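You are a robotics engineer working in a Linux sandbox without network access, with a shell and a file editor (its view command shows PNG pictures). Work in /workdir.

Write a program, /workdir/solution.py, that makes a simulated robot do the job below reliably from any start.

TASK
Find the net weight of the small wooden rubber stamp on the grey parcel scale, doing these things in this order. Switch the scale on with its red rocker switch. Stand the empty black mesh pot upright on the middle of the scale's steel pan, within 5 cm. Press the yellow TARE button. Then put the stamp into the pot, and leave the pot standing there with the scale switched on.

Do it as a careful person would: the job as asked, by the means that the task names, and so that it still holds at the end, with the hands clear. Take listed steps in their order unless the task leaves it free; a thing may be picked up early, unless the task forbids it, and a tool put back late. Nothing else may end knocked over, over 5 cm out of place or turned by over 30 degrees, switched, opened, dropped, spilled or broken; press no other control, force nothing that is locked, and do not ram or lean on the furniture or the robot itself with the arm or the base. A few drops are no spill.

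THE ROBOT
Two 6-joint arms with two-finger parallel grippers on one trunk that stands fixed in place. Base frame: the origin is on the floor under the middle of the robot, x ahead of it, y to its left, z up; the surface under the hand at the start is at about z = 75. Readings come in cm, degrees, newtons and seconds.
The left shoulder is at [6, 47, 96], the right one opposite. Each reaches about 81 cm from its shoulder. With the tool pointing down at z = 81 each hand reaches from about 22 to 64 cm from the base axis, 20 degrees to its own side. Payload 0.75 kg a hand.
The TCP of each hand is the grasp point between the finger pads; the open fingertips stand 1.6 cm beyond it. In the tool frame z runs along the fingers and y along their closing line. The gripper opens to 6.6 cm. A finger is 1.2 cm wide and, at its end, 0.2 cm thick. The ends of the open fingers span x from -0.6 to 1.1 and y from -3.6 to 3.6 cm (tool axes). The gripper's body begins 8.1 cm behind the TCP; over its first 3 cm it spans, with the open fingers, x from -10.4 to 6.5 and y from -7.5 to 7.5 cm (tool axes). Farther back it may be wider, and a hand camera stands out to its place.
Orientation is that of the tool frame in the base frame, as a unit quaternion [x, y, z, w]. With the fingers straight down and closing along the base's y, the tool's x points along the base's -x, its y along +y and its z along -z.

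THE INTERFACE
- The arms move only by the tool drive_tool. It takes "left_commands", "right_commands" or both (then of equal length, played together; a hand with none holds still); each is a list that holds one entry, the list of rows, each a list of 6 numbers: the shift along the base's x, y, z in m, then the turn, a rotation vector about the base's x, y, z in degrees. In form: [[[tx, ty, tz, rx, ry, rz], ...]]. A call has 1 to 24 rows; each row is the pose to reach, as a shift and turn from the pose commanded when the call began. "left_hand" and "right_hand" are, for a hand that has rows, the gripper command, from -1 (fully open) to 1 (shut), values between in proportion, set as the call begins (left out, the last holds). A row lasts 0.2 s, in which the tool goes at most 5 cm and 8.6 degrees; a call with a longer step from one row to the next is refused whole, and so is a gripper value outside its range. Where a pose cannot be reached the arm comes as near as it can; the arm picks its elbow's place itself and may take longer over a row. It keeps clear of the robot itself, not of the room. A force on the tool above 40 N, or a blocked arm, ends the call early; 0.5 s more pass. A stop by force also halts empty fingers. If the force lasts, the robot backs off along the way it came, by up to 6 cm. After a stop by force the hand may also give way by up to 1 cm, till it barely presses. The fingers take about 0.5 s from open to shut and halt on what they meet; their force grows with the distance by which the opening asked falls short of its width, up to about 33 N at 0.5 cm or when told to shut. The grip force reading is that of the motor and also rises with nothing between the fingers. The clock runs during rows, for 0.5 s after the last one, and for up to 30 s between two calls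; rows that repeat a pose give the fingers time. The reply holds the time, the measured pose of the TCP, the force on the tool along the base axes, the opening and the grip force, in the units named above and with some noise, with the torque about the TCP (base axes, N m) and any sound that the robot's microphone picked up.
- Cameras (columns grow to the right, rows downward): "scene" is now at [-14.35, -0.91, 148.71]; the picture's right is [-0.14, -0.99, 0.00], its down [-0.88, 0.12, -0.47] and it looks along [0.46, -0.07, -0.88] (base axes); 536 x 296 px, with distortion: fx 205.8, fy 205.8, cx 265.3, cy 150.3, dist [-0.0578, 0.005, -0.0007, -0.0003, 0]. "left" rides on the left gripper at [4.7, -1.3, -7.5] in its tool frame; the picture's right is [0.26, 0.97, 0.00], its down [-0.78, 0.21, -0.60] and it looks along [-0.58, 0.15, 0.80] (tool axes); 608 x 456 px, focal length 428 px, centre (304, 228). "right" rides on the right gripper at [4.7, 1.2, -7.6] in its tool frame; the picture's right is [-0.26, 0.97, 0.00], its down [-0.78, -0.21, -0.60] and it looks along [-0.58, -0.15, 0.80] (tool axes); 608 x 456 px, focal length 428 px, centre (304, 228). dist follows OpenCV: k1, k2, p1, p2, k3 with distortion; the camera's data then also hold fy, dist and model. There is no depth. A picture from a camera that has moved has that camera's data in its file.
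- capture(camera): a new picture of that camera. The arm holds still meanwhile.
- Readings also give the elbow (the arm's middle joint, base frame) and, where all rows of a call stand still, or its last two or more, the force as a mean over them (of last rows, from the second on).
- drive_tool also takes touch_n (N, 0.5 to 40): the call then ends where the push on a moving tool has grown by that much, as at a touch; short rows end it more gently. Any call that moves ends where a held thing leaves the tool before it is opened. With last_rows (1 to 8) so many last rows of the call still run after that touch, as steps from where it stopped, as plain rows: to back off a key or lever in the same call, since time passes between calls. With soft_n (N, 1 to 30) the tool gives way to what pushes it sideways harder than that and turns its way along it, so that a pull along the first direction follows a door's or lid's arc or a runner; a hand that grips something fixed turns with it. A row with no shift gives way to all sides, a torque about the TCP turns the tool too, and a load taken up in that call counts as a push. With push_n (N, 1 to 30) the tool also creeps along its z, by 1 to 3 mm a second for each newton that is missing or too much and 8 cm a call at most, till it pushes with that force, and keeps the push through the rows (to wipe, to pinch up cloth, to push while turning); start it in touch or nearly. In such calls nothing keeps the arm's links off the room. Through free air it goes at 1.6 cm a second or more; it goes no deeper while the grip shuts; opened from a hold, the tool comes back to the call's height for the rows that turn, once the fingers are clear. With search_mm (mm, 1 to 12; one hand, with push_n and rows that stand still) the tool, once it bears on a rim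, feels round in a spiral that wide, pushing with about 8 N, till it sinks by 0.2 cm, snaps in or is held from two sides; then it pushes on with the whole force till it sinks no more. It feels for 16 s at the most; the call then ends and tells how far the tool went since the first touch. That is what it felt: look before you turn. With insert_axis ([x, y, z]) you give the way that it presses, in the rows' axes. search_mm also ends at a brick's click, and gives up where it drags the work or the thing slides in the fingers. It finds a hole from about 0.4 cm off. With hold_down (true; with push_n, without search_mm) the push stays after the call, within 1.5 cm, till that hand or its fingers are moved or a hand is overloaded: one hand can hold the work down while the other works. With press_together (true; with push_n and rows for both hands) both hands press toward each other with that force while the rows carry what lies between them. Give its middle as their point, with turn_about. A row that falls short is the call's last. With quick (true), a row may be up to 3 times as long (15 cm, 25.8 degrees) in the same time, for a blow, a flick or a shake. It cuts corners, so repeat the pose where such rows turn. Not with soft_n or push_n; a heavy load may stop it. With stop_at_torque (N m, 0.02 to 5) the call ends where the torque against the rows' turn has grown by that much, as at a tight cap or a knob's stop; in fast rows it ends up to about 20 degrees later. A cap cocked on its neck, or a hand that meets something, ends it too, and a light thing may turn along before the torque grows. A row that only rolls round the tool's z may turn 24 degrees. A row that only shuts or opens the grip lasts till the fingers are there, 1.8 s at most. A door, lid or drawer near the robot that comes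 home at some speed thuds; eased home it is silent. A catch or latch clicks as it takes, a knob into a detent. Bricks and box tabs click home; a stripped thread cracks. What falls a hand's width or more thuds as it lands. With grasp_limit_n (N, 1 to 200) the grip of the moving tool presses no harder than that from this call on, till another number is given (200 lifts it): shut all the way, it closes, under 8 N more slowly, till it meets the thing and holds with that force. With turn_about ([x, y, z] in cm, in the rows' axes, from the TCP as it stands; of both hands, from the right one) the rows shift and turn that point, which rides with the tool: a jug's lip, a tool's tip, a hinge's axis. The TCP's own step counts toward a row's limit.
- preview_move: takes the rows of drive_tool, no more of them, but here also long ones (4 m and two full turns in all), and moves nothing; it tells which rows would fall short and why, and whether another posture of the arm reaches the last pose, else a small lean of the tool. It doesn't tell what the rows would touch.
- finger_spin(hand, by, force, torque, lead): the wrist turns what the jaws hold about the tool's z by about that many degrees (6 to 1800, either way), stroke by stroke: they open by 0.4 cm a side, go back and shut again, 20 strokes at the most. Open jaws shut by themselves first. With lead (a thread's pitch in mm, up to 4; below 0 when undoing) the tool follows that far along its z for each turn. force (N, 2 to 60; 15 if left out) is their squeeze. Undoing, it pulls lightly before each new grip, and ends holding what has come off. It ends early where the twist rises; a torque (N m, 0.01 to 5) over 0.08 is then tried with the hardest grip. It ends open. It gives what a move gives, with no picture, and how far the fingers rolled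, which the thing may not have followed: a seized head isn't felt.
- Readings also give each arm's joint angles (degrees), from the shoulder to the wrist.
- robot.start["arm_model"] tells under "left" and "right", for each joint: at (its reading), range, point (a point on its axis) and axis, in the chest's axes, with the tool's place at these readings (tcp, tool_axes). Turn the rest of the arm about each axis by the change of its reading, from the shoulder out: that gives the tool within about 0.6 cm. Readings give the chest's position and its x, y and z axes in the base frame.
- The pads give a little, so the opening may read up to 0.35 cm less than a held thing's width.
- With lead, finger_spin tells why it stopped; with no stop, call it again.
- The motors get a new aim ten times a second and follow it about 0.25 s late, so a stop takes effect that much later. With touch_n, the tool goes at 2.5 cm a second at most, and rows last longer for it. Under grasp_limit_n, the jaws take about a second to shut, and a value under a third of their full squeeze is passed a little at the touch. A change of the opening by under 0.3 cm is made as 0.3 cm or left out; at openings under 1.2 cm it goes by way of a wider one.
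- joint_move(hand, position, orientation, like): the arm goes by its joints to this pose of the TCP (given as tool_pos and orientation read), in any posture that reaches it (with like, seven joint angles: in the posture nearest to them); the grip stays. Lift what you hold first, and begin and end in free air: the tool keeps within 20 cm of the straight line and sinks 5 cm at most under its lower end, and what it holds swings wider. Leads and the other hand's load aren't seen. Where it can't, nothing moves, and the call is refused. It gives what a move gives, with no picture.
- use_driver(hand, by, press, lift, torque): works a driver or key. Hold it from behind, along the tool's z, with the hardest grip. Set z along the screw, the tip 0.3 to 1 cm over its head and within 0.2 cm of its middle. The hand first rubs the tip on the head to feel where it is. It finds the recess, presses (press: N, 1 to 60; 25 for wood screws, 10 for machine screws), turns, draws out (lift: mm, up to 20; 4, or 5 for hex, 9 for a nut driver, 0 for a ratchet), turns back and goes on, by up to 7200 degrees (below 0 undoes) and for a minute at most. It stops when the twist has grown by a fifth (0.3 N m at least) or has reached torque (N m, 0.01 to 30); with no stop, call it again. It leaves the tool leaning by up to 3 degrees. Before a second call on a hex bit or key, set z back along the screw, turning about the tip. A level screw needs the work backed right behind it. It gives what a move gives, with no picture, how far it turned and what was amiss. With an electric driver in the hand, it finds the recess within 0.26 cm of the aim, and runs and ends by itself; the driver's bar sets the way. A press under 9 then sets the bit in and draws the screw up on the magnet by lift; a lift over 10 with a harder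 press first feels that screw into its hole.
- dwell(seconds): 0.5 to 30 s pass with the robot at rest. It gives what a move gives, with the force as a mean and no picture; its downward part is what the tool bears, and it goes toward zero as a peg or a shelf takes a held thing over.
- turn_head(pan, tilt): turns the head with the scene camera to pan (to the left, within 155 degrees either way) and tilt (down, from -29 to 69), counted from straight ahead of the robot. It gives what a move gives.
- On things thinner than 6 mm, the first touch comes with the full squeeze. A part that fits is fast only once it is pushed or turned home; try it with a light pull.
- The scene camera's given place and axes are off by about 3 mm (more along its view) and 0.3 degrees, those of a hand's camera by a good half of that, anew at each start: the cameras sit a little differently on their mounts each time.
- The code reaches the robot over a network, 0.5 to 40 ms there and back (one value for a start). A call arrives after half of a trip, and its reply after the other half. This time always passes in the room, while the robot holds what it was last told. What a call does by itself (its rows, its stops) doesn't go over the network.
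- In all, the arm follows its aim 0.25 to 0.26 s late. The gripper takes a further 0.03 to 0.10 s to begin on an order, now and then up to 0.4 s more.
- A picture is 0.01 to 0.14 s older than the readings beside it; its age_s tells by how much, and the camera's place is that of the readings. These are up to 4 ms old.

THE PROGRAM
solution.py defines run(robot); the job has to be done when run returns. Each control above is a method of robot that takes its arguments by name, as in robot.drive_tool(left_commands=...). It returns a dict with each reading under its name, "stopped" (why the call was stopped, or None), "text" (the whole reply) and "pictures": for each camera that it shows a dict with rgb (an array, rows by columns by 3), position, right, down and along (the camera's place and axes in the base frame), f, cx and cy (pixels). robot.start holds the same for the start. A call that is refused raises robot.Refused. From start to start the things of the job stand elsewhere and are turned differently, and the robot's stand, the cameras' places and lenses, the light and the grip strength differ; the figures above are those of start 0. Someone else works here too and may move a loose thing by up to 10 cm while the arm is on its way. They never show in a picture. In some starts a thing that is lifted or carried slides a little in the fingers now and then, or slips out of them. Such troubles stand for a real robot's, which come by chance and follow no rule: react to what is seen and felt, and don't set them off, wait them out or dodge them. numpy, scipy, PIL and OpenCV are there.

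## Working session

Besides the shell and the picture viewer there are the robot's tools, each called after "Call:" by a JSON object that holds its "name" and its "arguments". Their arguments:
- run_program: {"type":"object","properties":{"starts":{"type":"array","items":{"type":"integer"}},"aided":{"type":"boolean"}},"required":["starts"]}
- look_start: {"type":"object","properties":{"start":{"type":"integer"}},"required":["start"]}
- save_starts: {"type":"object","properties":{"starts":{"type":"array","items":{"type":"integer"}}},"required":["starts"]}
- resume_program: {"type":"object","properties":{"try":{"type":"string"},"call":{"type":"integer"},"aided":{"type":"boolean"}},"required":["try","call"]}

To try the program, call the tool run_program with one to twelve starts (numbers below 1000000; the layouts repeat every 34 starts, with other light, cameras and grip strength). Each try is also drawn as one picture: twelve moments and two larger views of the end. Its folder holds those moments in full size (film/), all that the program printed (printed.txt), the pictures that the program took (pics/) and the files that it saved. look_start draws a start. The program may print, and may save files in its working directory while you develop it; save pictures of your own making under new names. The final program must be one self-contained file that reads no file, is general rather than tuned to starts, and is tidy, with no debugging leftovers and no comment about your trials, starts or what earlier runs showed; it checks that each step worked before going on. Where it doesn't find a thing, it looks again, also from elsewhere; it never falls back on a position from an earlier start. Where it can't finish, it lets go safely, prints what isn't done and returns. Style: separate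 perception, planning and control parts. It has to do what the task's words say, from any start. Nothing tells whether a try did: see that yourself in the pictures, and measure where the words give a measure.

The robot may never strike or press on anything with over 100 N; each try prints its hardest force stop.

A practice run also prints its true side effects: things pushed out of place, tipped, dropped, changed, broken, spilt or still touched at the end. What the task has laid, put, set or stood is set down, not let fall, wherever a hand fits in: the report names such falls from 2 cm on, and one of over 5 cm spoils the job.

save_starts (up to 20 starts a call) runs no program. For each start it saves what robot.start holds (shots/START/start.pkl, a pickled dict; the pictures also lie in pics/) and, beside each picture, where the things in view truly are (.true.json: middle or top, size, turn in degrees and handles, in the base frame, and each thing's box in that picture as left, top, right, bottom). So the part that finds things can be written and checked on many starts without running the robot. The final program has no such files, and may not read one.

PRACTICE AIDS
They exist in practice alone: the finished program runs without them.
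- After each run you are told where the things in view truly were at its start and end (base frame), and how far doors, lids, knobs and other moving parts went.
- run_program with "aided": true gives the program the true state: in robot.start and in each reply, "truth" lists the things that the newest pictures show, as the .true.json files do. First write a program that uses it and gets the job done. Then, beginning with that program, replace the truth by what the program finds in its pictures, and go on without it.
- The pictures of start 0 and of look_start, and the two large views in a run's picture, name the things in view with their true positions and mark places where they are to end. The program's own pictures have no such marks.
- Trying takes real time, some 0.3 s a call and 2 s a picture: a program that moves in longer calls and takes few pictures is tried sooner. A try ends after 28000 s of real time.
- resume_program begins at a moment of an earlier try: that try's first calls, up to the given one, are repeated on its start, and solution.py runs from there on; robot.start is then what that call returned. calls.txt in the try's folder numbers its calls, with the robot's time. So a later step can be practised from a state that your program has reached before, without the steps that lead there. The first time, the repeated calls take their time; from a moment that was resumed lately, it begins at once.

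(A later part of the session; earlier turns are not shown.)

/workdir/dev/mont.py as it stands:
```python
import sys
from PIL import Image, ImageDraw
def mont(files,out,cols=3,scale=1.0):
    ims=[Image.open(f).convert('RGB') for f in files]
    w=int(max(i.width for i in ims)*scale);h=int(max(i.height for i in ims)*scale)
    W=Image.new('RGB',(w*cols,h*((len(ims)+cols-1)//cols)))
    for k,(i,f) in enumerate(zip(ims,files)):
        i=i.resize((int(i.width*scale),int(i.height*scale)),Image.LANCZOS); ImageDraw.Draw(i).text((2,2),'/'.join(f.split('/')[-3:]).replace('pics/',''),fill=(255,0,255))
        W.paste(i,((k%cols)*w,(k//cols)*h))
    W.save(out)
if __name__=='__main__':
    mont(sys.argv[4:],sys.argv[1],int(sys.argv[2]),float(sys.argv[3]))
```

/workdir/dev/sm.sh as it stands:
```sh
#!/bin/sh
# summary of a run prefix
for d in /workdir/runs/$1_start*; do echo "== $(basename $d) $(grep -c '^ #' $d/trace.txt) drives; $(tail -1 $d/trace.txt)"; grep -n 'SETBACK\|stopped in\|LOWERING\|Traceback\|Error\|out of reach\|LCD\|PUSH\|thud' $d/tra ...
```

```bash
cd /workdir && dev/sm.sh 014 | cut -c1-700; grep -v '^   scene' runs/014_start41/trace.txt | cut -c1-200 | awk '/LOCATED stamp/{f=1} f' | sed -n 1,45p
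```

```text
== 014_start38 102 drives; cpu 24
20:PUSH True|28:LCD '0' shown 1.00|102:PUSH True|110:LCD '0' shown 1.00|152:LOWERING gap 0.0 lean 6 tilt 12->6 z 88.82|161:LOWERING gap 0.0 lean 7 tilt 12->6 z 88.69|182:LCD '35' shown 1.00|
== 014_start39 114 drives; cpu 23
25:PUSH True|33:LCD '0' shown 1.00|104:PUSH True|112:LCD '0' shown 1.00|162:LOWERING gap 0.5 lean 10 tilt 27->17 z 88.91|170:LOWERING gap 0.7 lean 10 tilt 27->17 z 89.08|196:LCD '35' shown 1.00|
== 014_start41 245 drives; cpu 239
44:PUSH True|52:LCD '0' shown 1.00|106: #64 t=111.0 r n=7 d=[0.21 0.01 9.72]  -> [55.44, -27.78, 91.17] F [2.8, 1.2, 1.6] op 0.0 26.1 e64 STOP|107:SETBACK a force has stopped the right arm|161:SETBACK the pot can't be found|203:SETBACK the pot can't be found|245:SETBACK the pot can't be found|287:SETBACK the pot can't be found|329:SETBACK the pot can't be found|371:SETBACK the pot can't be found|413:SETBACK the pot can't be found|455:SETBACK the pot can't be found|497:SETBACK the pot can't be found|
== 014_start42 119 drives; cpu 29
30:PUSH True|38:LCD '0' shown 1.00|65:SETBACK the pot isn't where it was seen|136:PUSH True|144:LCD '0' shown 1.00|189:LOWERING gap 0.5 lean 10 tilt 25->16 z 89.88|198:LOWERING gap 0.7 lean 8 tilt 25->18 z 89.95|221:LCD '35' shown 1.00|
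== 014_start43 112 drives; cpu 24
23:PUSH True|31:LCD '0' shown 1.00|124:PUSH True|132:LCD '0' shown 1.00|176:LOWERING gap 0.0 lean 6 tilt 22->16 z 89.04|186:LOWERING gap 0.0 lean 6 tilt 22->16 z 88.99|210:LCD '35' shown 1.00|
== 014_start44 300 drives; cpu 43
38:PUSH True|46:LCD '0' shown 0.96|118:PUSH True|123: #98 t=161.1 l n=19 d=[ 0.79 -2.02 -0.03]  -> [61.58, 10.56, 95.74] F [-26.1, 17.5, -7.3] op 6.59 0.0 e25 STOP|124: #99 t=162.5 l n=11 d=[ 0.46 -0.83  2.08]  -> [61.77, 10.34, 94.55] F [-19.2, 13.9, -5.8] op 6.59 0.1 e29 STOP|125: #100 t=163.7 l n=8 d=[ 0.27 -0.61  3.27]  -> [61.9, 9.88, 94.62] F [-8.1, 6.2, -2.8] op 6.59 0.0 e30 STOP|126:SETBACK a force has stopped the left arm|159:PUSH True|164: #132 t=222.4 l n=19 d=[ 0.89 -2.08 -0.29]  -> [61.3, 10.48, 95.09] F [-21.9, 15.8, -7.1] op 6.6 0.0 e26 STOP|165: #133 t=223.6 l n=11 d=[ 0.74 -0.75  2.73]  -> [61.6, 10.29, 94.78] F [-23.4, 16.3, -6.1] op 6.6 0.1 e28 STOP|166: #134 t=225.0 l n=9
== 014_start47 138 drives; cpu 42
31:PUSH True|39:LCD '0' shown 1.00|99:SETBACK the scale isn't where it was seen|113:SETBACK the scale isn't where it was seen|127:SETBACK the scale isn't where it was seen|141:SETBACK the scale isn't where it was seen|155:SETBACK the scale isn't where it was seen|169:SETBACK the scale isn't where it was seen|183:SETBACK the scale isn't where it was seen|197:SETBACK the scale isn't where it was seen|211:SETBACK the scale isn't where it was seen|225:SETBACK the scale isn't where it was seen|
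== 014_start49 125 drives; cpu 26
31:PUSH True|39:LCD '0' shown 0.99|114:PUSH True|122:LCD None shown 0.99|129:LCD None shown 1.00|135:LCD None shown 1.00|141:LCD None shown 1.00|183:LOWERING gap 2.0 lean 4 tilt 36->32 z 90.60|190:LOWERING gap 2.0 lean 3 tilt 36->32 z 90.55|214:LCD '20' shown 1.00|
LOCATED stamp [53.46 29.83 75.  ] lean 0 yaw 110 true [53.2, 29.4, 78.7] 0 112.0
 #50 t=92.0 r n=24 d=[24.88 15.71 -9.03]  -> [53.35, -28.89, 96.65] F [-18.2, -6.3, -3.7] op 6.59 0.0 e63 
 #51 t=93.1 r n=3 d=[ 0.81  0.88 -0.39]  -> [54.27, -27.89, 96.3] F [-18.6, -8.6, -5.1] op 6.59 0.1 e60 
 #52 t=94.3 r n=3 d=[ 0.29 -0.19 -2.91]  -> [54.61, -27.8, 93.85] F [2.6, 2.0, 6.7] op 6.59 0.0 e63 
fit004_foot find_close #53 score 0.73 rim 1.00/0.50 foot 0.35/0.65 p [ 57.36 -31.13  75.61] lean 1.9 true [57.2, -31.2, 79.9] tilt 0
   -> p [ 57.95 -31.14  75.71] correction [-0.28 -1.5  -0.01] tilt 12 q [ 20.  39.  63.   3.  67. 164.]
 #54 t=96.5 r n=6 d=[ 0.96 -0.21 -5.31]  -> [55.57, -28.02, 88.56] F [1.6, 1.1, 5.9] op 6.59 0.1 e64 
 #55 t=98.0 r n=5 d=[0.32 0.25 1.91]  -> [55.68, -27.98, 88.65] F [6.6, 3.1, -1.8] op 6.59 0.1 e64 
 #56 t=99.5 r n=5 d=[-0.1   0.03  0.57]  -> [55.6, -28.1, 88.62] F [1.6, -0.3, -7.6] op 6.59 0.1 e64 
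 #57 t=101.1 r n=5 d=[0.02 0.11 0.59]  -> [55.67, -27.99, 89.08] F [14.7, 5.5, -3.3] op 6.59 0.1 e64 
fit005_foot find_close #58 score 0.90 rim 1.00/0.54 foot 0.75/0.63 p [ 58.11 -31.37  75.41] lean 3.2 true [57.2, -31.2, 79.9] tilt 0
   -> p [ 57.52 -30.9   75.21] correction [ 1.68  0.97 -0.03] tilt 11 q [ 19.  44.  64.   5.  62. 162.]
 #59 t=103.7 r n=8 d=[-0.69  0.11 -6.83]  -> [55.25, -27.71, 84.78] F [3.7, 0.2, 5.3] op 6.59 0.1 e72 
 #60 t=105.3 r n=5 d=[-0.   -0.01 -0.97]  -> [54.87, -27.82, 83.36] F [-16.5, -7.0, 1.3] op 6.59 0.1 e72 
 #61 t=106.8 r n=5 d=[ 0.46 -0.07  0.44]  -> [55.25, -27.72, 83.79] F [-17.3, -5.7, 0.8] op 6.59 0.1 e71 
fit006_foot find_close #62 score 0.89 rim 1.00/0.36 foot 0.75/0.59 p [ 57.5  -30.86  75.13] lean 0.4 true [57.2, -31.2, 79.9] tilt 0
   -> p [ 57.53 -30.82  75.12] correction [ 1.96  0.75 -0.02] tilt 12 q [ 21.  46.  71.   1.  51. 164.]
 #63 t=108.8 r n=3 d=[0. 0. 0.] g=1.00 -> [55.35, -27.73, 83.85] F [-4.5, -0.9, 3.1] op 0.29 33.3 e70 
 #64 t=111.0 r n=7 d=[0.21 0.01 9.72]  -> [55.44, -27.78, 91.17] F [2.8, 1.2, 1.6] op 0.0 26.1 e64 stopped in row 7 (right hand): the held thing left the tool; the commanded pose is now the measured o
SETBACK a force has stopped the right arm
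PRINT Setback: a force has stopped the right arm.
 #65 t=112.2 l n=3 d=[0. 0. 0.] g=-0.99 -> [29.09, 44.06, 106.41] F [-2.6, 1.5, -1.7] op 6.57 0.1 e102 
 #66 t=113.3 l n=3 d=[0. 0. 0.] g=-1.00 -> [29.09, 44.06, 106.41] F [-2.9, 0.3, -3.3] op 6.57 0.1 e102 
 #67 t=114.6 r n=3 d=[0. 0. 0.] g=0.03 -> [55.44, -27.78, 91.17] F [2.6, 0.5, 2.9] op 3.19 0.0 e64 
 #68 t=116.2 r n=5 d=[ 0.02 -0.02  6.79]  -> [55.47, -27.74, 96.19] F [0.7, 1.2, -9.2] op 3.19 0.2 e56 
 #69 t=117.5 r n=3 d=[0. 0. 0.] g=-1.00 -> [55.55, -27.85, 96.34] F [11.9, 4.8, -2.9] op 6.59 0.1 e56 
 #70 t=120.5 r n=12 d=[-26.86 -16.49   8.11]  -> [29.22, -44.0, 106.78] F [12.2, 2.5, 4.4] op 6.59 0.2 e102 
 #76 t=130.9 r n=24 d=[13.43  5.94 -5.41]  -> [41.84, -38.49, 101.41] F [-11.8, -4.8, -2.3] op 6.59 0.0 e96 
 #77 t=135.4 r n=20 d=[ 9.02  6.2  -3.94]  -> [50.86, -32.35, 97.34] F [-12.8, -5.5, 0.0] op 6.59 0.2 e88 
 #79 t=140.2 r n=10 d=[-22.43 -12.01   8.27]  -> [29.13, -43.84, 105.67] F [12.5, 3.9, 4.7] op 6.59 0.1 e104 
 #80 t=145.6 l n=24 d=[13.43 -6.09 -5.07]  -> [42.18, 38.21, 101.17] F [-11.3, 3.0, -3.0] op 6.57 0.0 e94 
 #81 t=150.1 l n=20 d=[ 9.07 -6.23 -3.78]  -> [51.23, 32.01, 97.2] F [-12.0, 4.4, -0.9] op 6.57 0.0 e86 
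 #83 t=154.7 l n=10 d=[  0.58 -24.4    5.34]  -> [52.23, 7.63, 102.39] F [-18.2, 16.1, -7.3] op 6.57 0.0 e44 
 #85 t=160.7 l n=15 d=[-23.38  36.71   2.49]  -> [29.15, 43.88, 105.21] F [11.8, -3.6, 3.0] op 6.57 0.1 e103 
 #86 t=163.0 r n=9 d=[ 19.14 -11.11  -8.28]  -> [47.5, -55.01, 97.4] F [-11.9, 4.5, -1.2] op 6.59 0.0 e100 
 #88 t=167.6 r n=9 d=[-19.08  10.86   8.07]  -> [29.18, -44.25, 105.48] F [11.8, 0.0, 4.2] op 6.59 0.0 e104 
 #89 t=169.9 l n=9 d=[19.15 11.07 -7.89]  -> [47.62, 54.92, 97.3] F [-10.7, -4.3, -0.6] op 6.57 0.1 e99 
 #91 t=174.6 l n=9 d=[-19.17 -10.89   8.02]  -> [29.15, 44.19, 105.31] F [11.7, -0.1, 3.1] op 6.57 0.1 e103 
 #92 t=176.7 r n=8 d=[ 6.86 12.71 -8.31]  -> [35.71, -31.75, 97.74] F [-0.3, -0.6, 7.4] op 6.59 0.0 e116 
 #94 t=181.2 r n=9 d=[ -6.83 -12.71   8.21]  -> [28.99, -44.21, 105.08] F [2.5, 1.1, -8.6] op 6.59 0.1 e104 
 #95 t=183.6 l n=9 d=[  6.93 -12.63  -8.21]  -> [35.73, 31.74, 97.64] F [0.7, 1.3, 7.9] op 6.57 0.1 e115 
 #97 t=188.2 l n=10 d=[  2.37 -26.73   5.89]  -> [38.17, 5.1, 102.78] F [-9.8, 13.9, -7.2] op 6.57 0.1 e64 
 #99 t=194.0 l n=15 d=[-9.4  39.36  2.34]  -> [29.11, 44.03, 105.37] F [11.4, -4.0, 3.0] op 6.57 0.1 e103 
 #100 t=196.2 r n=8 d=[  4.23 -10.79  -8.1 ]  -> [33.08, -55.05, 97.87] F [-0.1, 2.3, 7.1] op 6.59 0.2 e121 
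 #102 t=200.5 r n=8 d=[-3.87 10.9   7.41]  -> [29.14, -44.26, 104.94] F [-9.5, -3.7, -7.9] op 6.59 0.0 e105 
```

View /workdir/runs/014_start41/film.png

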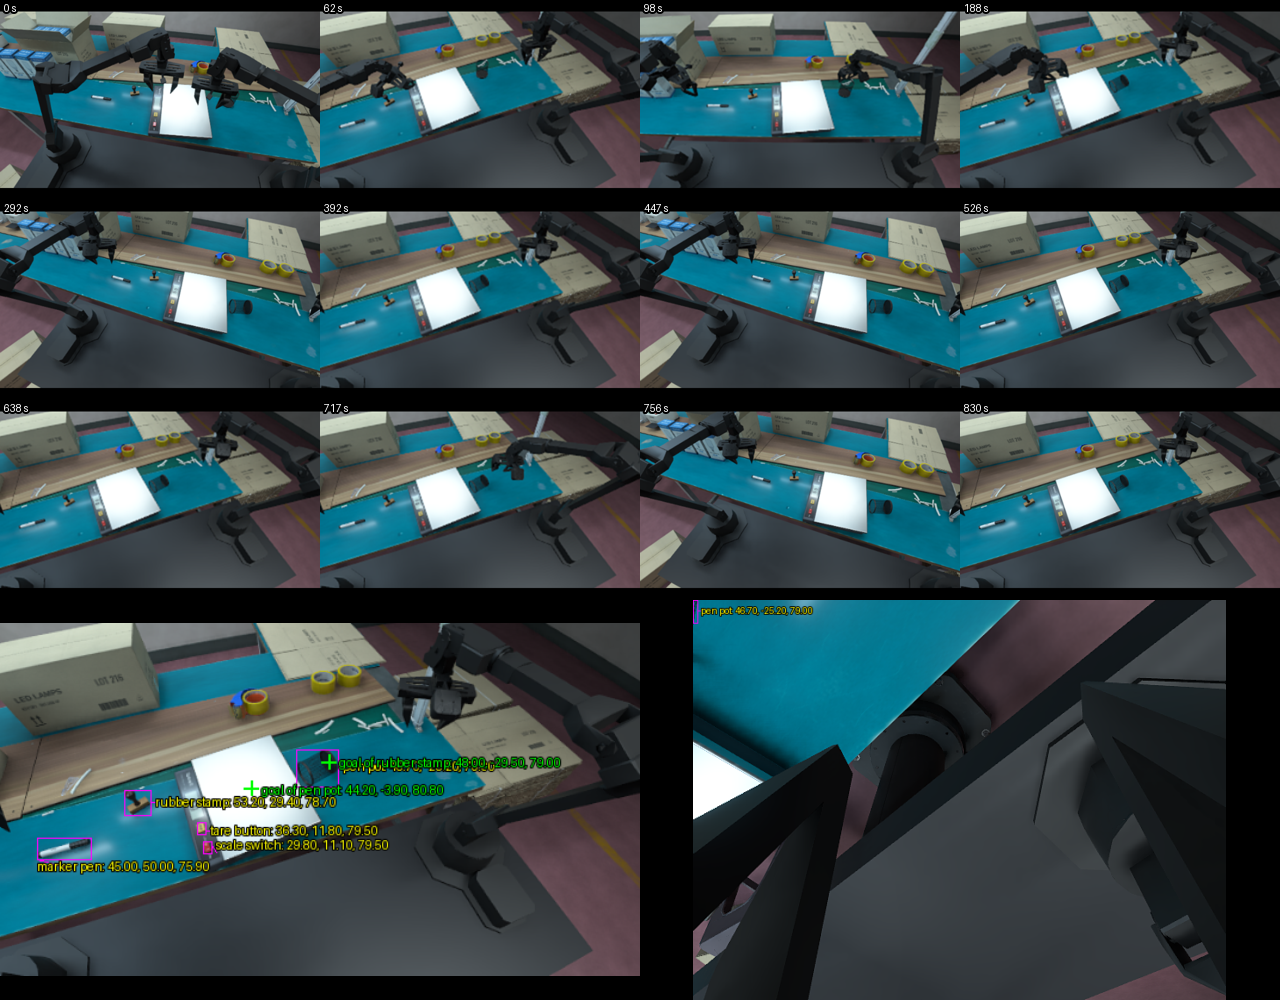

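```bash
cd /workdir && grep -v '^   scene' runs/014_start44/trace.txt | sed 's/stopped in row.*/STOP/; s/stops so far.*N//' | cut -c1-170 | awk '/#7[0-9] /{f=1} f' | sed -n 1,40p; echo;  grep -v '^   scene' runs/014_start47/trace.txt | cut -c1-190 | sed -n 80,95p; echo; grep -v '^   scene' runs/014_start49/trace.txt | cut -c1-190 | awk '/#8[0-9] /{f=1} f' | grep -v '^ #' | sed -n 1,24p
```

```text
 #70 t=106.2 r n=3 d=[ 0.02 -0.07 -0.25]  -> [42.18, 4.4, 89.78] F [7.5, 11.1, 10.1] op 0.31 32.9 e38 
 #71 t=107.5 r n=3 d=[0. 0. 0.] g=-0.18 -> [42.15, 4.14, 89.13] F [3.1, 5.1, 6.3] op 3.91 0.1 e38 
 #72 t=109.0 r n=5 d=[-0.54 -0.99  7.75]  -> [41.61, 2.96, 93.46] F [0.8, 1.2, -8.4] op 3.91 0.0 e35 
 #73 t=110.3 r n=3 d=[0. 0. 0.] g=-1.00 -> [41.73, 2.97, 93.71] F [-0.5, -1.0, -8.1] op 6.6 0.0 e35 
 #74 t=111.6 r n=4 d=[-0.9  -1.46  3.21]  -> [40.86, 1.8, 97.1] F [9.1, 13.3, -3.3] op 6.6 0.1 e36 
 #75 t=115.6 r n=17 d=[-12.1  -46.17   7.36]  -> [28.98, -44.26, 107.44] F [12.6, 3.5, 5.9] op 6.6 0.1 e102 
LOCATED scale [47.09  3.24 80.86] lean 0 yaw 100 true [47.2, 3.5, 80.8] None 100.0
LOCATED pot [46.09  2.74 80.87] lean 0 yaw 1 true [46.0, 3.0, 85.7] 0 -159.0
LOCATED scale [47.09  3.25 80.86] lean 0 yaw 100 true [47.2, 3.5, 80.8] None 100.0
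LOCATED pot [46.1   2.75 80.87] lean 0 yaw 1 true [46.0, 3.0, 85.7] 0 -159.0
 #78 t=123.0 l n=24 d=[ 18.69 -12.75  -5.96]  -> [47.0, 31.76, 101.67] F [-15.5, 7.5, -5.6] op 6.59 0.1 e77 
 #79 t=128.2 l n=23 d=[ 11.51 -17.54  -5.35]  -> [58.84, 14.24, 95.93] F [-22.3, 14.3, -4.9] op 6.59 0.1 e39 
 #80 t=129.7 l n=5 d=[ 2.74 -1.66 -4.61]  -> [61.33, 12.56, 91.07] F [-24.4, 16.2, -1.9] op 6.59 0.0 e36 
fit010_display find_close #81 score 1.00 pan 1.00/0.26 rocker 1.00/1.00 tare 1.00/1.00 display 1.00/0.66 p [47.02  4.46 80.19] lean 1.4 true [47.2, 3.5, 80.8] tilt None
   -> p [46.76  4.47 80.53] correction [-1.94  0.46  0.04] tilt 28 q [ -32.   59.   36.    1.   58. -161.]
 #82 t=132.8 l n=7 d=[ 0.13  0.99 -6.01]  -> [61.37, 13.21, 85.68] F [-4.1, 1.4, 5.1] op 6.59 0.0 e40 
fit011_display find_close #83 score 1.00 pan 0.98/0.21 rocker 1.00/1.00 tare 1.00/1.00 display 1.00/0.38 p [46.9   4.53 80.58] lean 0.5 true [47.2, 3.5, 80.8] tilt None
   -> p [46.9   4.58 80.5 ] correction [-1.44  0.47  0.04] tilt 25 q [ -32.   62.   40.    2.   53. -160.]
 #84 t=135.3 l n=3 d=[0. 0. 0.] g=1.00 -> [61.4, 13.26, 85.6] F [2.5, -2.6, 4.7] op 0.0 25.8 e40 
 #85 t=137.4 l n=8 d=[ 0.15  0.08 -3.95]  -> [61.62, 13.42, 81.66] F [-4.5, 1.0, 4.7] op 0.0 25.8 e41 
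 #86 t=138.9 l n=5 d=[-0.   -0.24  0.27]  -> [61.62, 13.42, 81.54] F [-27.4, 16.6, 1.4] op 0.0 25.3 e40 
 #87 t=140.4 l n=5 d=[ 0.32 -0.39  2.08]  -> [61.69, 13.3, 81.77] F [-13.5, 9.2, -5.2] op 0.0 25.3 e40 
 #88 t=141.6 l n=3 d=[-0.41  0.25 -2.28]  -> [61.7, 13.23, 81.67] F [9.1, -6.0, 4.2] op 0.0 26.2 e40 
 #89 t=142.7 l n=3 d=[-0.01  0.04 -0.25]  -> [61.62, 13.25, 81.5] F [-10.2, 6.4, 1.8] op 0.0 25.9 e40 
 #90 t=143.8 l n=3 d=[ 0.04  0.03 -0.25]  -> [61.58, 13.3, 81.26] F [-4.8, 2.4, 5.2] op 0.0 25.7 e40 
 #91 t=144.9 l n=3 d=[ 0.07  0.   -0.25]  -> [61.6, 13.27, 81.08] F [-27.3, 17.0, 3.7] op 0.0 26.1 e40 
 #92 t=146.0 l n=3 d=[ 0.05  0.02 -0.25]  -> [61.66, 13.26, 80.97] F [-12.0, 8.1, 6.9] op 0.0 26.4 e40  heard: click
 #93 t=147.9 l n=7 d=[ 0.25 -0.34  3.28]  -> [61.58, 13.27, 81.15] F [-2.9, 3.6, -7.7] op 0.0 25.6 e39 
PUSH True
 #94 t=149.6 l n=5 d=[0.16 0.15 6.03]  -> [61.78, 13.29, 86.81] F [-3.4, 3.0, -9.8] op 0.0 26.3 e35 
 #95 t=151.2 l n=3 d=[0. 0. 0.] g=-1.00 -> [61.9, 13.19, 87.17] F [-1.8, 1.5, -8.9] op 6.59 0.1 e35 
 #96 t=153.2 l n=7 d=[-2.45  1.42 10.14]  -> [59.96, 14.35, 97.01] F [-2.3, 1.3, -10.5] op 6.59 0.0 e33 
 #97 t=158.5 l n=24 d=[ 1.15 -2.91 -1.92]  -> [61.16, 11.61, 97.91] F [-20.7, 13.8, -5.7] op 6.59 0.2 e18 
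 #98 t=161.1 l n=19 d=[ 0.79 -2.02 -0.03]  -> [61.58, 10.56, 95.74] F [-26.1, 17.5, -7.3] op 6.59 0.0 e25 STOP
 #99 t=162.5 l n=11 d=[ 0.46 -0.83  2.08]  -> [61.77, 10.34, 94.55] F [-19.2, 13.9, -5.8] op 6.59 0.1 e29 STOP
 #100 t=163.7 l n=8 d=[ 0.27 -0.61  3.27]  -> [61.9, 9.88, 94.62] F [-8.1, 6.2, -2.8] op 6.59 0.0 e30 STOP
SETBACK a force has stopped the left arm
PRINT Setback: a force has stopped the left arm.
 #101 t=164.8 l n=3 d=[0. 0. 0.] g=-1.00 -> [61.88, 9.87, 94.61] F [-9.3, 7.1, -2.7] op 6.59 0.1 e30  
 #102 t=166.2 l n=4 d=[-1.49  0.99  3.18]  -> [60.42, 10.8, 95.92] F [30.3, -20.3, 3.2] op 6.59 0.0 e36  

 #68 t=113.5 r n=4 d=[0.24 0.42 2.68]  -> [37.6, 10.44, 95.35] F [1.4, 3.0, -7.3] op 4.17 0.1 e37 
 #69 t=114.8 r n=3 d=[0. 0. 0.] g=-1.00 -> [37.68, 10.46, 95.53] F [-2.9, -5.1, -8.2] op 6.55 0.0 e36 
 #70 t=119.3 r n=20 d=[ -9.01 -54.78   8.77]  -> [28.98, -44.0, 107.9] F [10.6, 2.5, 5.4] op 6.55 0.0 e100 
LOCATED scale [44.08 15.25 80.81] lean 0 yaw -84 true [43.5, 15.3, 80.8] None -84.0
LOCATED pot [43.09 11.36 80.82] lean 0 yaw -1 true [42.4, 11.4, 85.7] 0 56.0
LOCATED scale [44.08 15.25 80.81] lean 0 yaw -84 true [43.5, 15.3, 80.8] None -84.0
LOCATED pot [43.07 11.35 80.83] lean 0 yaw -1 true [42.4, 11.4, 85.7] 0 56.0
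 #73 t=126.7 l n=24 d=[  3.44 -28.92  -7.14]  -> [32.04, 15.94, 98.03] F [-9.6, 12.2, -3.5] op 6.59 0.0 e83 
 #74 t=128.8 l n=8 d=[-4.24 -8.2  -1.72]  -> [28.06, 7.81, 96.33] F [-7.7, 16.2, -3.7] op 6.59 0.2 e74 
 #75 t=130.1 l n=4 d=[-0.06 -0.07 -5.91]  -> [27.87, 7.27, 90.92] F [2.0, -2.9, 6.3] op 6.59 0.0 e80 
fit010_display find_close #76 score 0.34 pan 0.00/0.00 rocker 0.59/1.00 tare 0.28/1.00 display 0.15/0.42 p [43.34 15.77 79.64] lean 4.0 true [43.5, 15.3, 80.8] tilt None
SETBACK the scale isn't where it was seen
PRINT Setback: the scale isn't where it was seen.
 #77 t=133.3 l n=3 d=[0. 0. 0.] g=-1.00 -> [27.87, 7.27, 90.9] F [1.6, -3.3, 6.2] op 6.59 0.0 e80 
 #78 t=134.8 l n=5 d=[ 0.06 -0.11  7.08]  -> [27.8, 7.37, 96.14] F [0.3, 2.2, -8.7] op 6.59 0.2 e73 
 #79 t=135.9 l n=3 d=[0. 0. 0.] g=-1.00 -> [27.8, 7.37, 96.14] F [0.7, 0.7, -8.8] op 6.59 0.0 e73 

fit011_display find_close #80 score 0.88 pan 0.00/0.00 rocker 0.68/0.47 tare 0.97/1.00 display 1.00/0.68 p [58.22  0.55 80.91] lean 0.5 true [58.8, -0.3, 81.0] tilt None
   -> p [58.24  0.59 81.05] correction [-0.14  0.87  0.02] tilt 9 q [  45.   45.   68.   -1.   57. -160.]
PUSH True
fit012_display find_close #95 score 0.91 pan 1.00/0.13 rocker 0.00/0.00 tare 0.00/0.00 display 1.00/0.91 p [58.72  0.54 80.17] lean 3.4 true [58.8, -0.2, 80.9] tilt None
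   -> p [59.42  0.74 81.17] correction [ 0.81 -2.41  0.03] tilt 30 q [  50.   39.   68.    1.   45. -162.]
LCD None shown 0.99
fit013_display find_close #100 score 0.96 pan 1.00/0.04 rocker 0.00/0.00 tare 0.91/0.62 display 1.00/1.00 p [59.35  0.96 81.45] lean 0.6 true [58.8, -0.2, 80.9] tilt None
   -> p [59.25  1.01 81.28] correction [ 1.09 -1.89  0.02] tilt 26 q [ 54.  42.  64.   1.  50. 162.]
LCD None shown 1.00
fit014_display find_close #104 score 0.92 pan 0.92/0.24 rocker 1.00/1.00 tare 0.76/1.00 display 1.00/1.00 p [59.1   1.25 81.89] lean 2.6 true [58.8, -0.2, 80.9] tilt None
   -> p [58.68  1.12 80.99] correction [0.28 0.55 0.01] tilt 12 q [ 57.  52.  46.   0.  70. 124.]
LCD None shown 1.00
fit015_display find_close #108 score 0.95 pan 1.00/0.23 rocker 0.83/1.00 tare 1.00/1.00 display 1.00/1.00 p [58.74  0.66 81.4 ] lean 0.8 true [58.8, -0.2, 80.9] tilt None
   -> p [58.66  0.78 81.25] correction [0.94 1.02 0.01] tilt 39 q [ 58.  31.  89. -11.  22. 154.]
LCD None shown 1.00
LOCATED scale [58.04  0.12 80.77] lean 0 yaw -76 true [58.8, -0.2, 80.9] None -77.0
LOCATED pot [54.49  1.66 80.77] lean 0 yaw 0 true [55.3, 1.4, 85.8] 1 124.0
LOCATED stamp [41.13 27.55 75.  ] lean 0 yaw 34 true [42.0, 27.4, 78.7] 0 33.0
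fit016_knob find_close #115 score 0.94 block 1.00/1.00 knob 0.88/1.00 p [41.43 27.25 75.59] lean 1.4 true [42.0, 27.4, 78.7] tilt 0
   -> p [41.8  27.43 75.59] correction [ 0.61 -1.24  0.  ] tilt 36 q [-14.  13. 111. -46.  44. -92.]
fit017_knob find_close #117 score 0.88 block 1.00/1.00 knob 0.76/1.00 p [41.86 27.37 75.41] lean 0.5 true [42.0, 27.4, 78.7] tilt 0
   -> p [41.95 27.37 75.41] correction [ 0.61 -1.72  0.  ] tilt 36 q [-13.  23. 113. -56.  38. -79.]
fit018_knob find_close #121 score 0.77 block 0.95/1.00 knob 0.58/1.00 p [41.95 27.32 75.24] lean 0.1 true [42.0, 27.4, 78.7] tilt 0
   -> p [41.96 27.31 75.24] correction [ 0.59 -1.78  0.  ] tilt 36 q [-13.  30. 113. -65.  34. -69.]
```

```bash
cd /workdir && ls runs/014_start47/*.jpg | sed -n 9,13p; ls runs/014_start49/lcd*; python3 dev/mont.py m0.png 3 0.8 runs/014_start47/fit01[01]_*.jpg runs/014_start49/fit01[2346]_display.jpg
```

```text
runs/014_start47/fit009_foot.jpg
runs/014_start47/fit010_display.jpg
runs/014_start47/fit011_display.jpg
runs/014_start47/fit012_display.jpg
runs/014_start47/fit013_display.jpg
runs/014_start49/lcd003.npy
runs/014_start49/lcd012.npy
runs/014_start49/lcd013.npy
runs/014_start49/lcd014.npy
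runs/014_start49/lcd015.npy
runs/014_start49/lcd029.npy
```

View /workdir/m0.png

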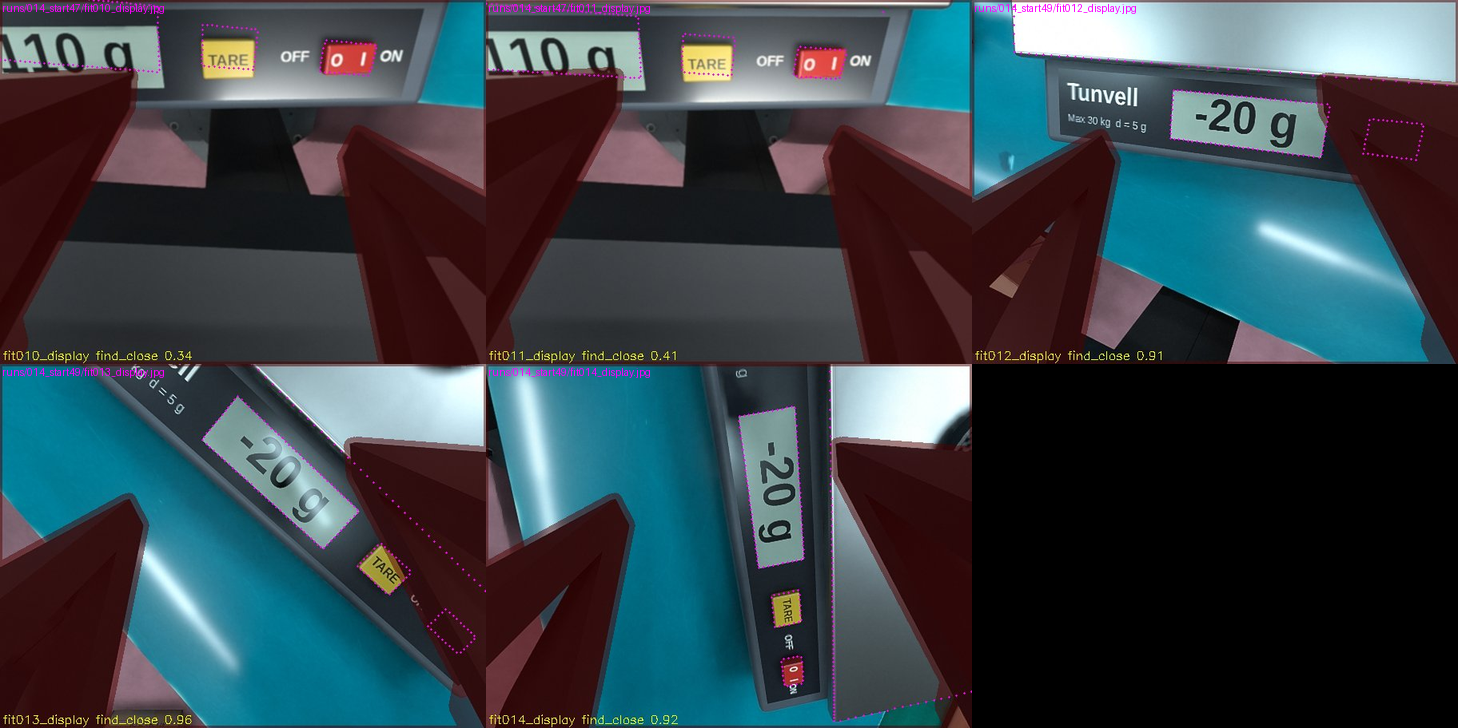

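```bash
cd /workdir && wc -l src/*.py && cat src/a_head.py src/b_shapes.py
```

```text
   83 src/a_head.py
   99 src/b_shapes.py
  313 src/c_vision.py
  262 src/d_plan.py
  244 src/e_hand.py
  316 src/f_job.py
 1317 total
"""Weigh a rubber stamp in a tared pot on a parcel scale.

Lengths are in cm and angles in degrees unless a name says otherwise. The file has four parts:
the shapes of the things, perception, planning and control.
"""
from dataclasses import dataclass
from functools import partial
from itertools import product

import cv2
import numpy as np
from scipy.spatial.transform import Rotation

UP = np.array([0.0, 0.0, 1.0])


def turn(vector):
    """The rotation matrix of a rotation vector in degrees."""
    return Rotation.from_rotvec(np.asarray(vector, float), degrees=True).as_matrix()


def turn_vector(matrix):
    return Rotation.from_matrix(matrix).as_rotvec(degrees=True)


def unit(vector):
    return vector / (np.linalg.norm(vector, axis=-1, keepdims=True) + 1e-12)


def flat(vector):
    return np.asarray(vector, float) * (1.0, 1.0, 0.0)


def heading(vector):
    return np.degrees(np.arctan2(vector[1], vector[0]))


def angle_between(a, b):
    return np.degrees(np.arccos(np.clip(unit(a) @ unit(b), -1.0, 1.0)))


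def turn_onto(a, b):
    """The shortest turn, as a rotation vector, that takes one direction to another."""
    return unit(np.cross(a, b)) * angle_between(a, b)


def wrapped(angle):
    return (angle + 180.0) % 360.0 - 180.0


@dataclass(frozen=True)
class Pose:
    """A frame: its origin and its axes (the columns of R) in the frame above it."""
    p: np.ndarray
    R: np.ndarray

    def __call__(self, points):
        return np.asarray(points, float) @ self.R.T + self.p

    def __matmul__(self, other):
        return Pose(self(other.p), self.R @ other.R)

    @property
    def inverse(self):
        return Pose(-self.p @ self.R, self.R.T)

    @property
    def lean(self):
        return angle_between(self.R[:, 2], UP)

    def step_to(self, other):
        """The shift and the turn, as six numbers, that take this pose to another."""
        return np.concatenate([other.p - self.p, turn_vector(other.R @ self.R.T)])

    def shifted(self, shift):
        return Pose(self.p + shift, self.R)

    def turned(self, vector, about=None):
        about = self.p if about is None else about
        R = turn(vector)
        return Pose(about + R @ (self.p - about), R @ self.R)


# ---------------------------------------------------------------------------------------------
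# Shapes: each thing is a few convex parts in its own frame
# ---------------------------------------------------------------------------------------------

# Mixes of red, green, blue and colourfulness in which a part is brighter than what lies around it.
CHANNELS = {
    "light": (0.33, 0.34, 0.33, 0.0),
    "black": (-0.2, -0.2, -0.2, -0.7),
    "dark": (0.0, -0.5, -0.5, 0.0),
    "steel": (0.8, 0.0, 0.2, 0.0),
    "red": (1.0, -0.5, -0.5, 0.0),
    "yellow": (0.5, 0.5, -1.0, 0.0),
    "wood": (0.7, 0.0, -0.7, 0.0),
}


@dataclass(frozen=True)
class Part:
    name: str
    corners: np.ndarray
    channel: str = None  # None: the part only hides others
    weight: float = 1.0
    solid: bool = True


@dataclass(frozen=True, eq=False)
class Thing:
    name: str
    shape: tuple
    bounds: np.ndarray
    yaws: range  # the turns about the vertical in which it looks different
    looks: tuple  # the heights over its contact from which a hand looks at it
    widths: tuple = None  # the least and the greatest opening of fingers that hold it


def box(xs, ys, zs):
    return np.array(list(product(xs, ys, zs)), float)


def lathe(*profile, sides=36):
    """The corners of a round body, from its (radius, height) profile."""
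    angles = np.arange(sides) * 2 * np.pi / sides
    return np.array([(r * np.cos(a), r * np.sin(a), z) for r, z in profile for a in angles])


def finger(side, opening):
    """A finger's wedge in the tool frame."""
    tip = box((-0.12, 0.87), (0.0, 0.18), (1.6,))
    root = box((-2.05, 1.97), (0.52, 2.59), (-3.9,))
    return (np.vstack([tip, root]) + (0.0, opening / 2, 0.0)) * (1.0, side, 1.0)


def finger_root(side, opening):
    return (box((-2.8, 2.7), (0.5, 5.0), (-4.0, -6.2)) + (0.0, opening / 2, 0.0)) * (1.0, side, 1.0)


FINGERTIP = np.array([0.3, 0.0, 1.6])

# The scale: the origin is the middle of the pan's top, the control panel lies toward -y.
PAN_HEIGHT = 5.8
ROCKER = np.array([12.7, -16.35, -0.85])
ROCKER_ON = ROCKER + (1.1, 0.0, 0.15)
TARE = np.array([6.25, -16.35, -1.0])
DISPLAY = box((-7.47, 2.55), (-17.97, -14.74), (-1.46,))
PAN = Part("pan", box((-18.8, 18.8), (-13.3, 13.3), (0.0,)), "steel", 0.3)
PANEL = (Part("rocker", ROCKER + box((-1.38, 1.38), (-0.78, 0.78), (0.0, -0.35)), "red"),
         Part("tare", TARE + box((-1.4, 1.4), (-1.0, 1.0), (0.0, -0.15)), "yellow"),
         Part("display", DISPLAY, "light"))
SCALE = Thing("scale", (PAN, *PANEL), box((-19, 19), (-19.6, 13.4), (-PAN_HEIGHT, 0)), range(0, 360, 10), (10.0, 4.5))

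# The display's bold type: each glyph is one stroke, in half millimetres from the top left of its cell.
DIGIT_WIDTH = 31.6
GLYPHS = {
    "0": "16,7 10,10 7,16 6,24 7,33 10,39 16,41 22,39 25,33 25,24 25,16 22,10 16,7",
    "1": "7,14 17,8 17,41 7,41 27,41",
    "2": "6,15 9,9 16,7 22,9 25,15 21,22 10,32 6,41 26,41",
    "3": "6,14 9,9 16,7 22,9 24,15 21,21 14,24 22,26 26,33 23,39 16,41 9,39 6,34",
    "4": "22,41 22,8 20,8 4,33 28,33",
    "5": "25,8 9,8 7,24 12,22 18,21 24,24 26,31 23,39 16,41 9,39 6,35",
    "6": "24,12 21,8 16,7 10,10 6,18 6,27 8,37 16,41 23,39 25,31 23,24 17,21 10,24 7,29",
    "7": "6,8 25,8 18,21 14,31 13,41",
    "8": "16,23 9,21 7,15 9,9 16,7 22,9 24,15 22,21 16,23 8,26 6,33 9,39 16,41 23,39 26,33 23,26 16,23",
    "9": "7,36 10,40 15,41 22,38 25,30 26,21 23,11 16,7 8,10 6,18 8,25 14,28 21,25 25,20",
    "g": "26,33 22,39 15,40 9,37 6,29 9,20 15,17 22,19 27,25 27,17 27,46 24,51 17,53 11,52 9,49",
}

# The pot and the stamp: the origin is the middle of the foot.
POT_HEIGHT, POT_RADIUS, POT_INSIDE, POT_FLOOR = 9.8, 4.0, 3.75, 0.4
RIM = Part("rim", lathe((POT_RADIUS, POT_HEIGHT), (POT_RADIUS, 9.3)), "black", solid=False)
FOOT = Part("foot", lathe((3.88, 0.0), (3.88, 1.05)), "dark", 0.7)
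POT = Thing("pot", (RIM, FOOT), box((-4, 4), (-4, 4), (0, POT_HEIGHT)), range(1), (11.0, 5.0), (0.1, 1.2))

KNOB_HEIGHT = 6.2
BLOCK = Part("block", box((-2.9, 2.9), (-1.25, 1.25), (0.4, 1.9)), "wood")
NECK = Part("neck", lathe((0.8, 1.9), (0.6, 4.25), sides=12))
KNOB = Part("knob", lathe((0.63, 4.25), (1.3, KNOB_HEIGHT), (1.16, 7.1), (0.55, 7.45), sides=24), "dark")
STAMP = Thing("stamp", (BLOCK, NECK, KNOB), box((-3, 3), (-1.4, 1.4), (0, 7.5)), range(0, 180, 18), (11.0, 4.0),
              (0.9, 3.2))
```

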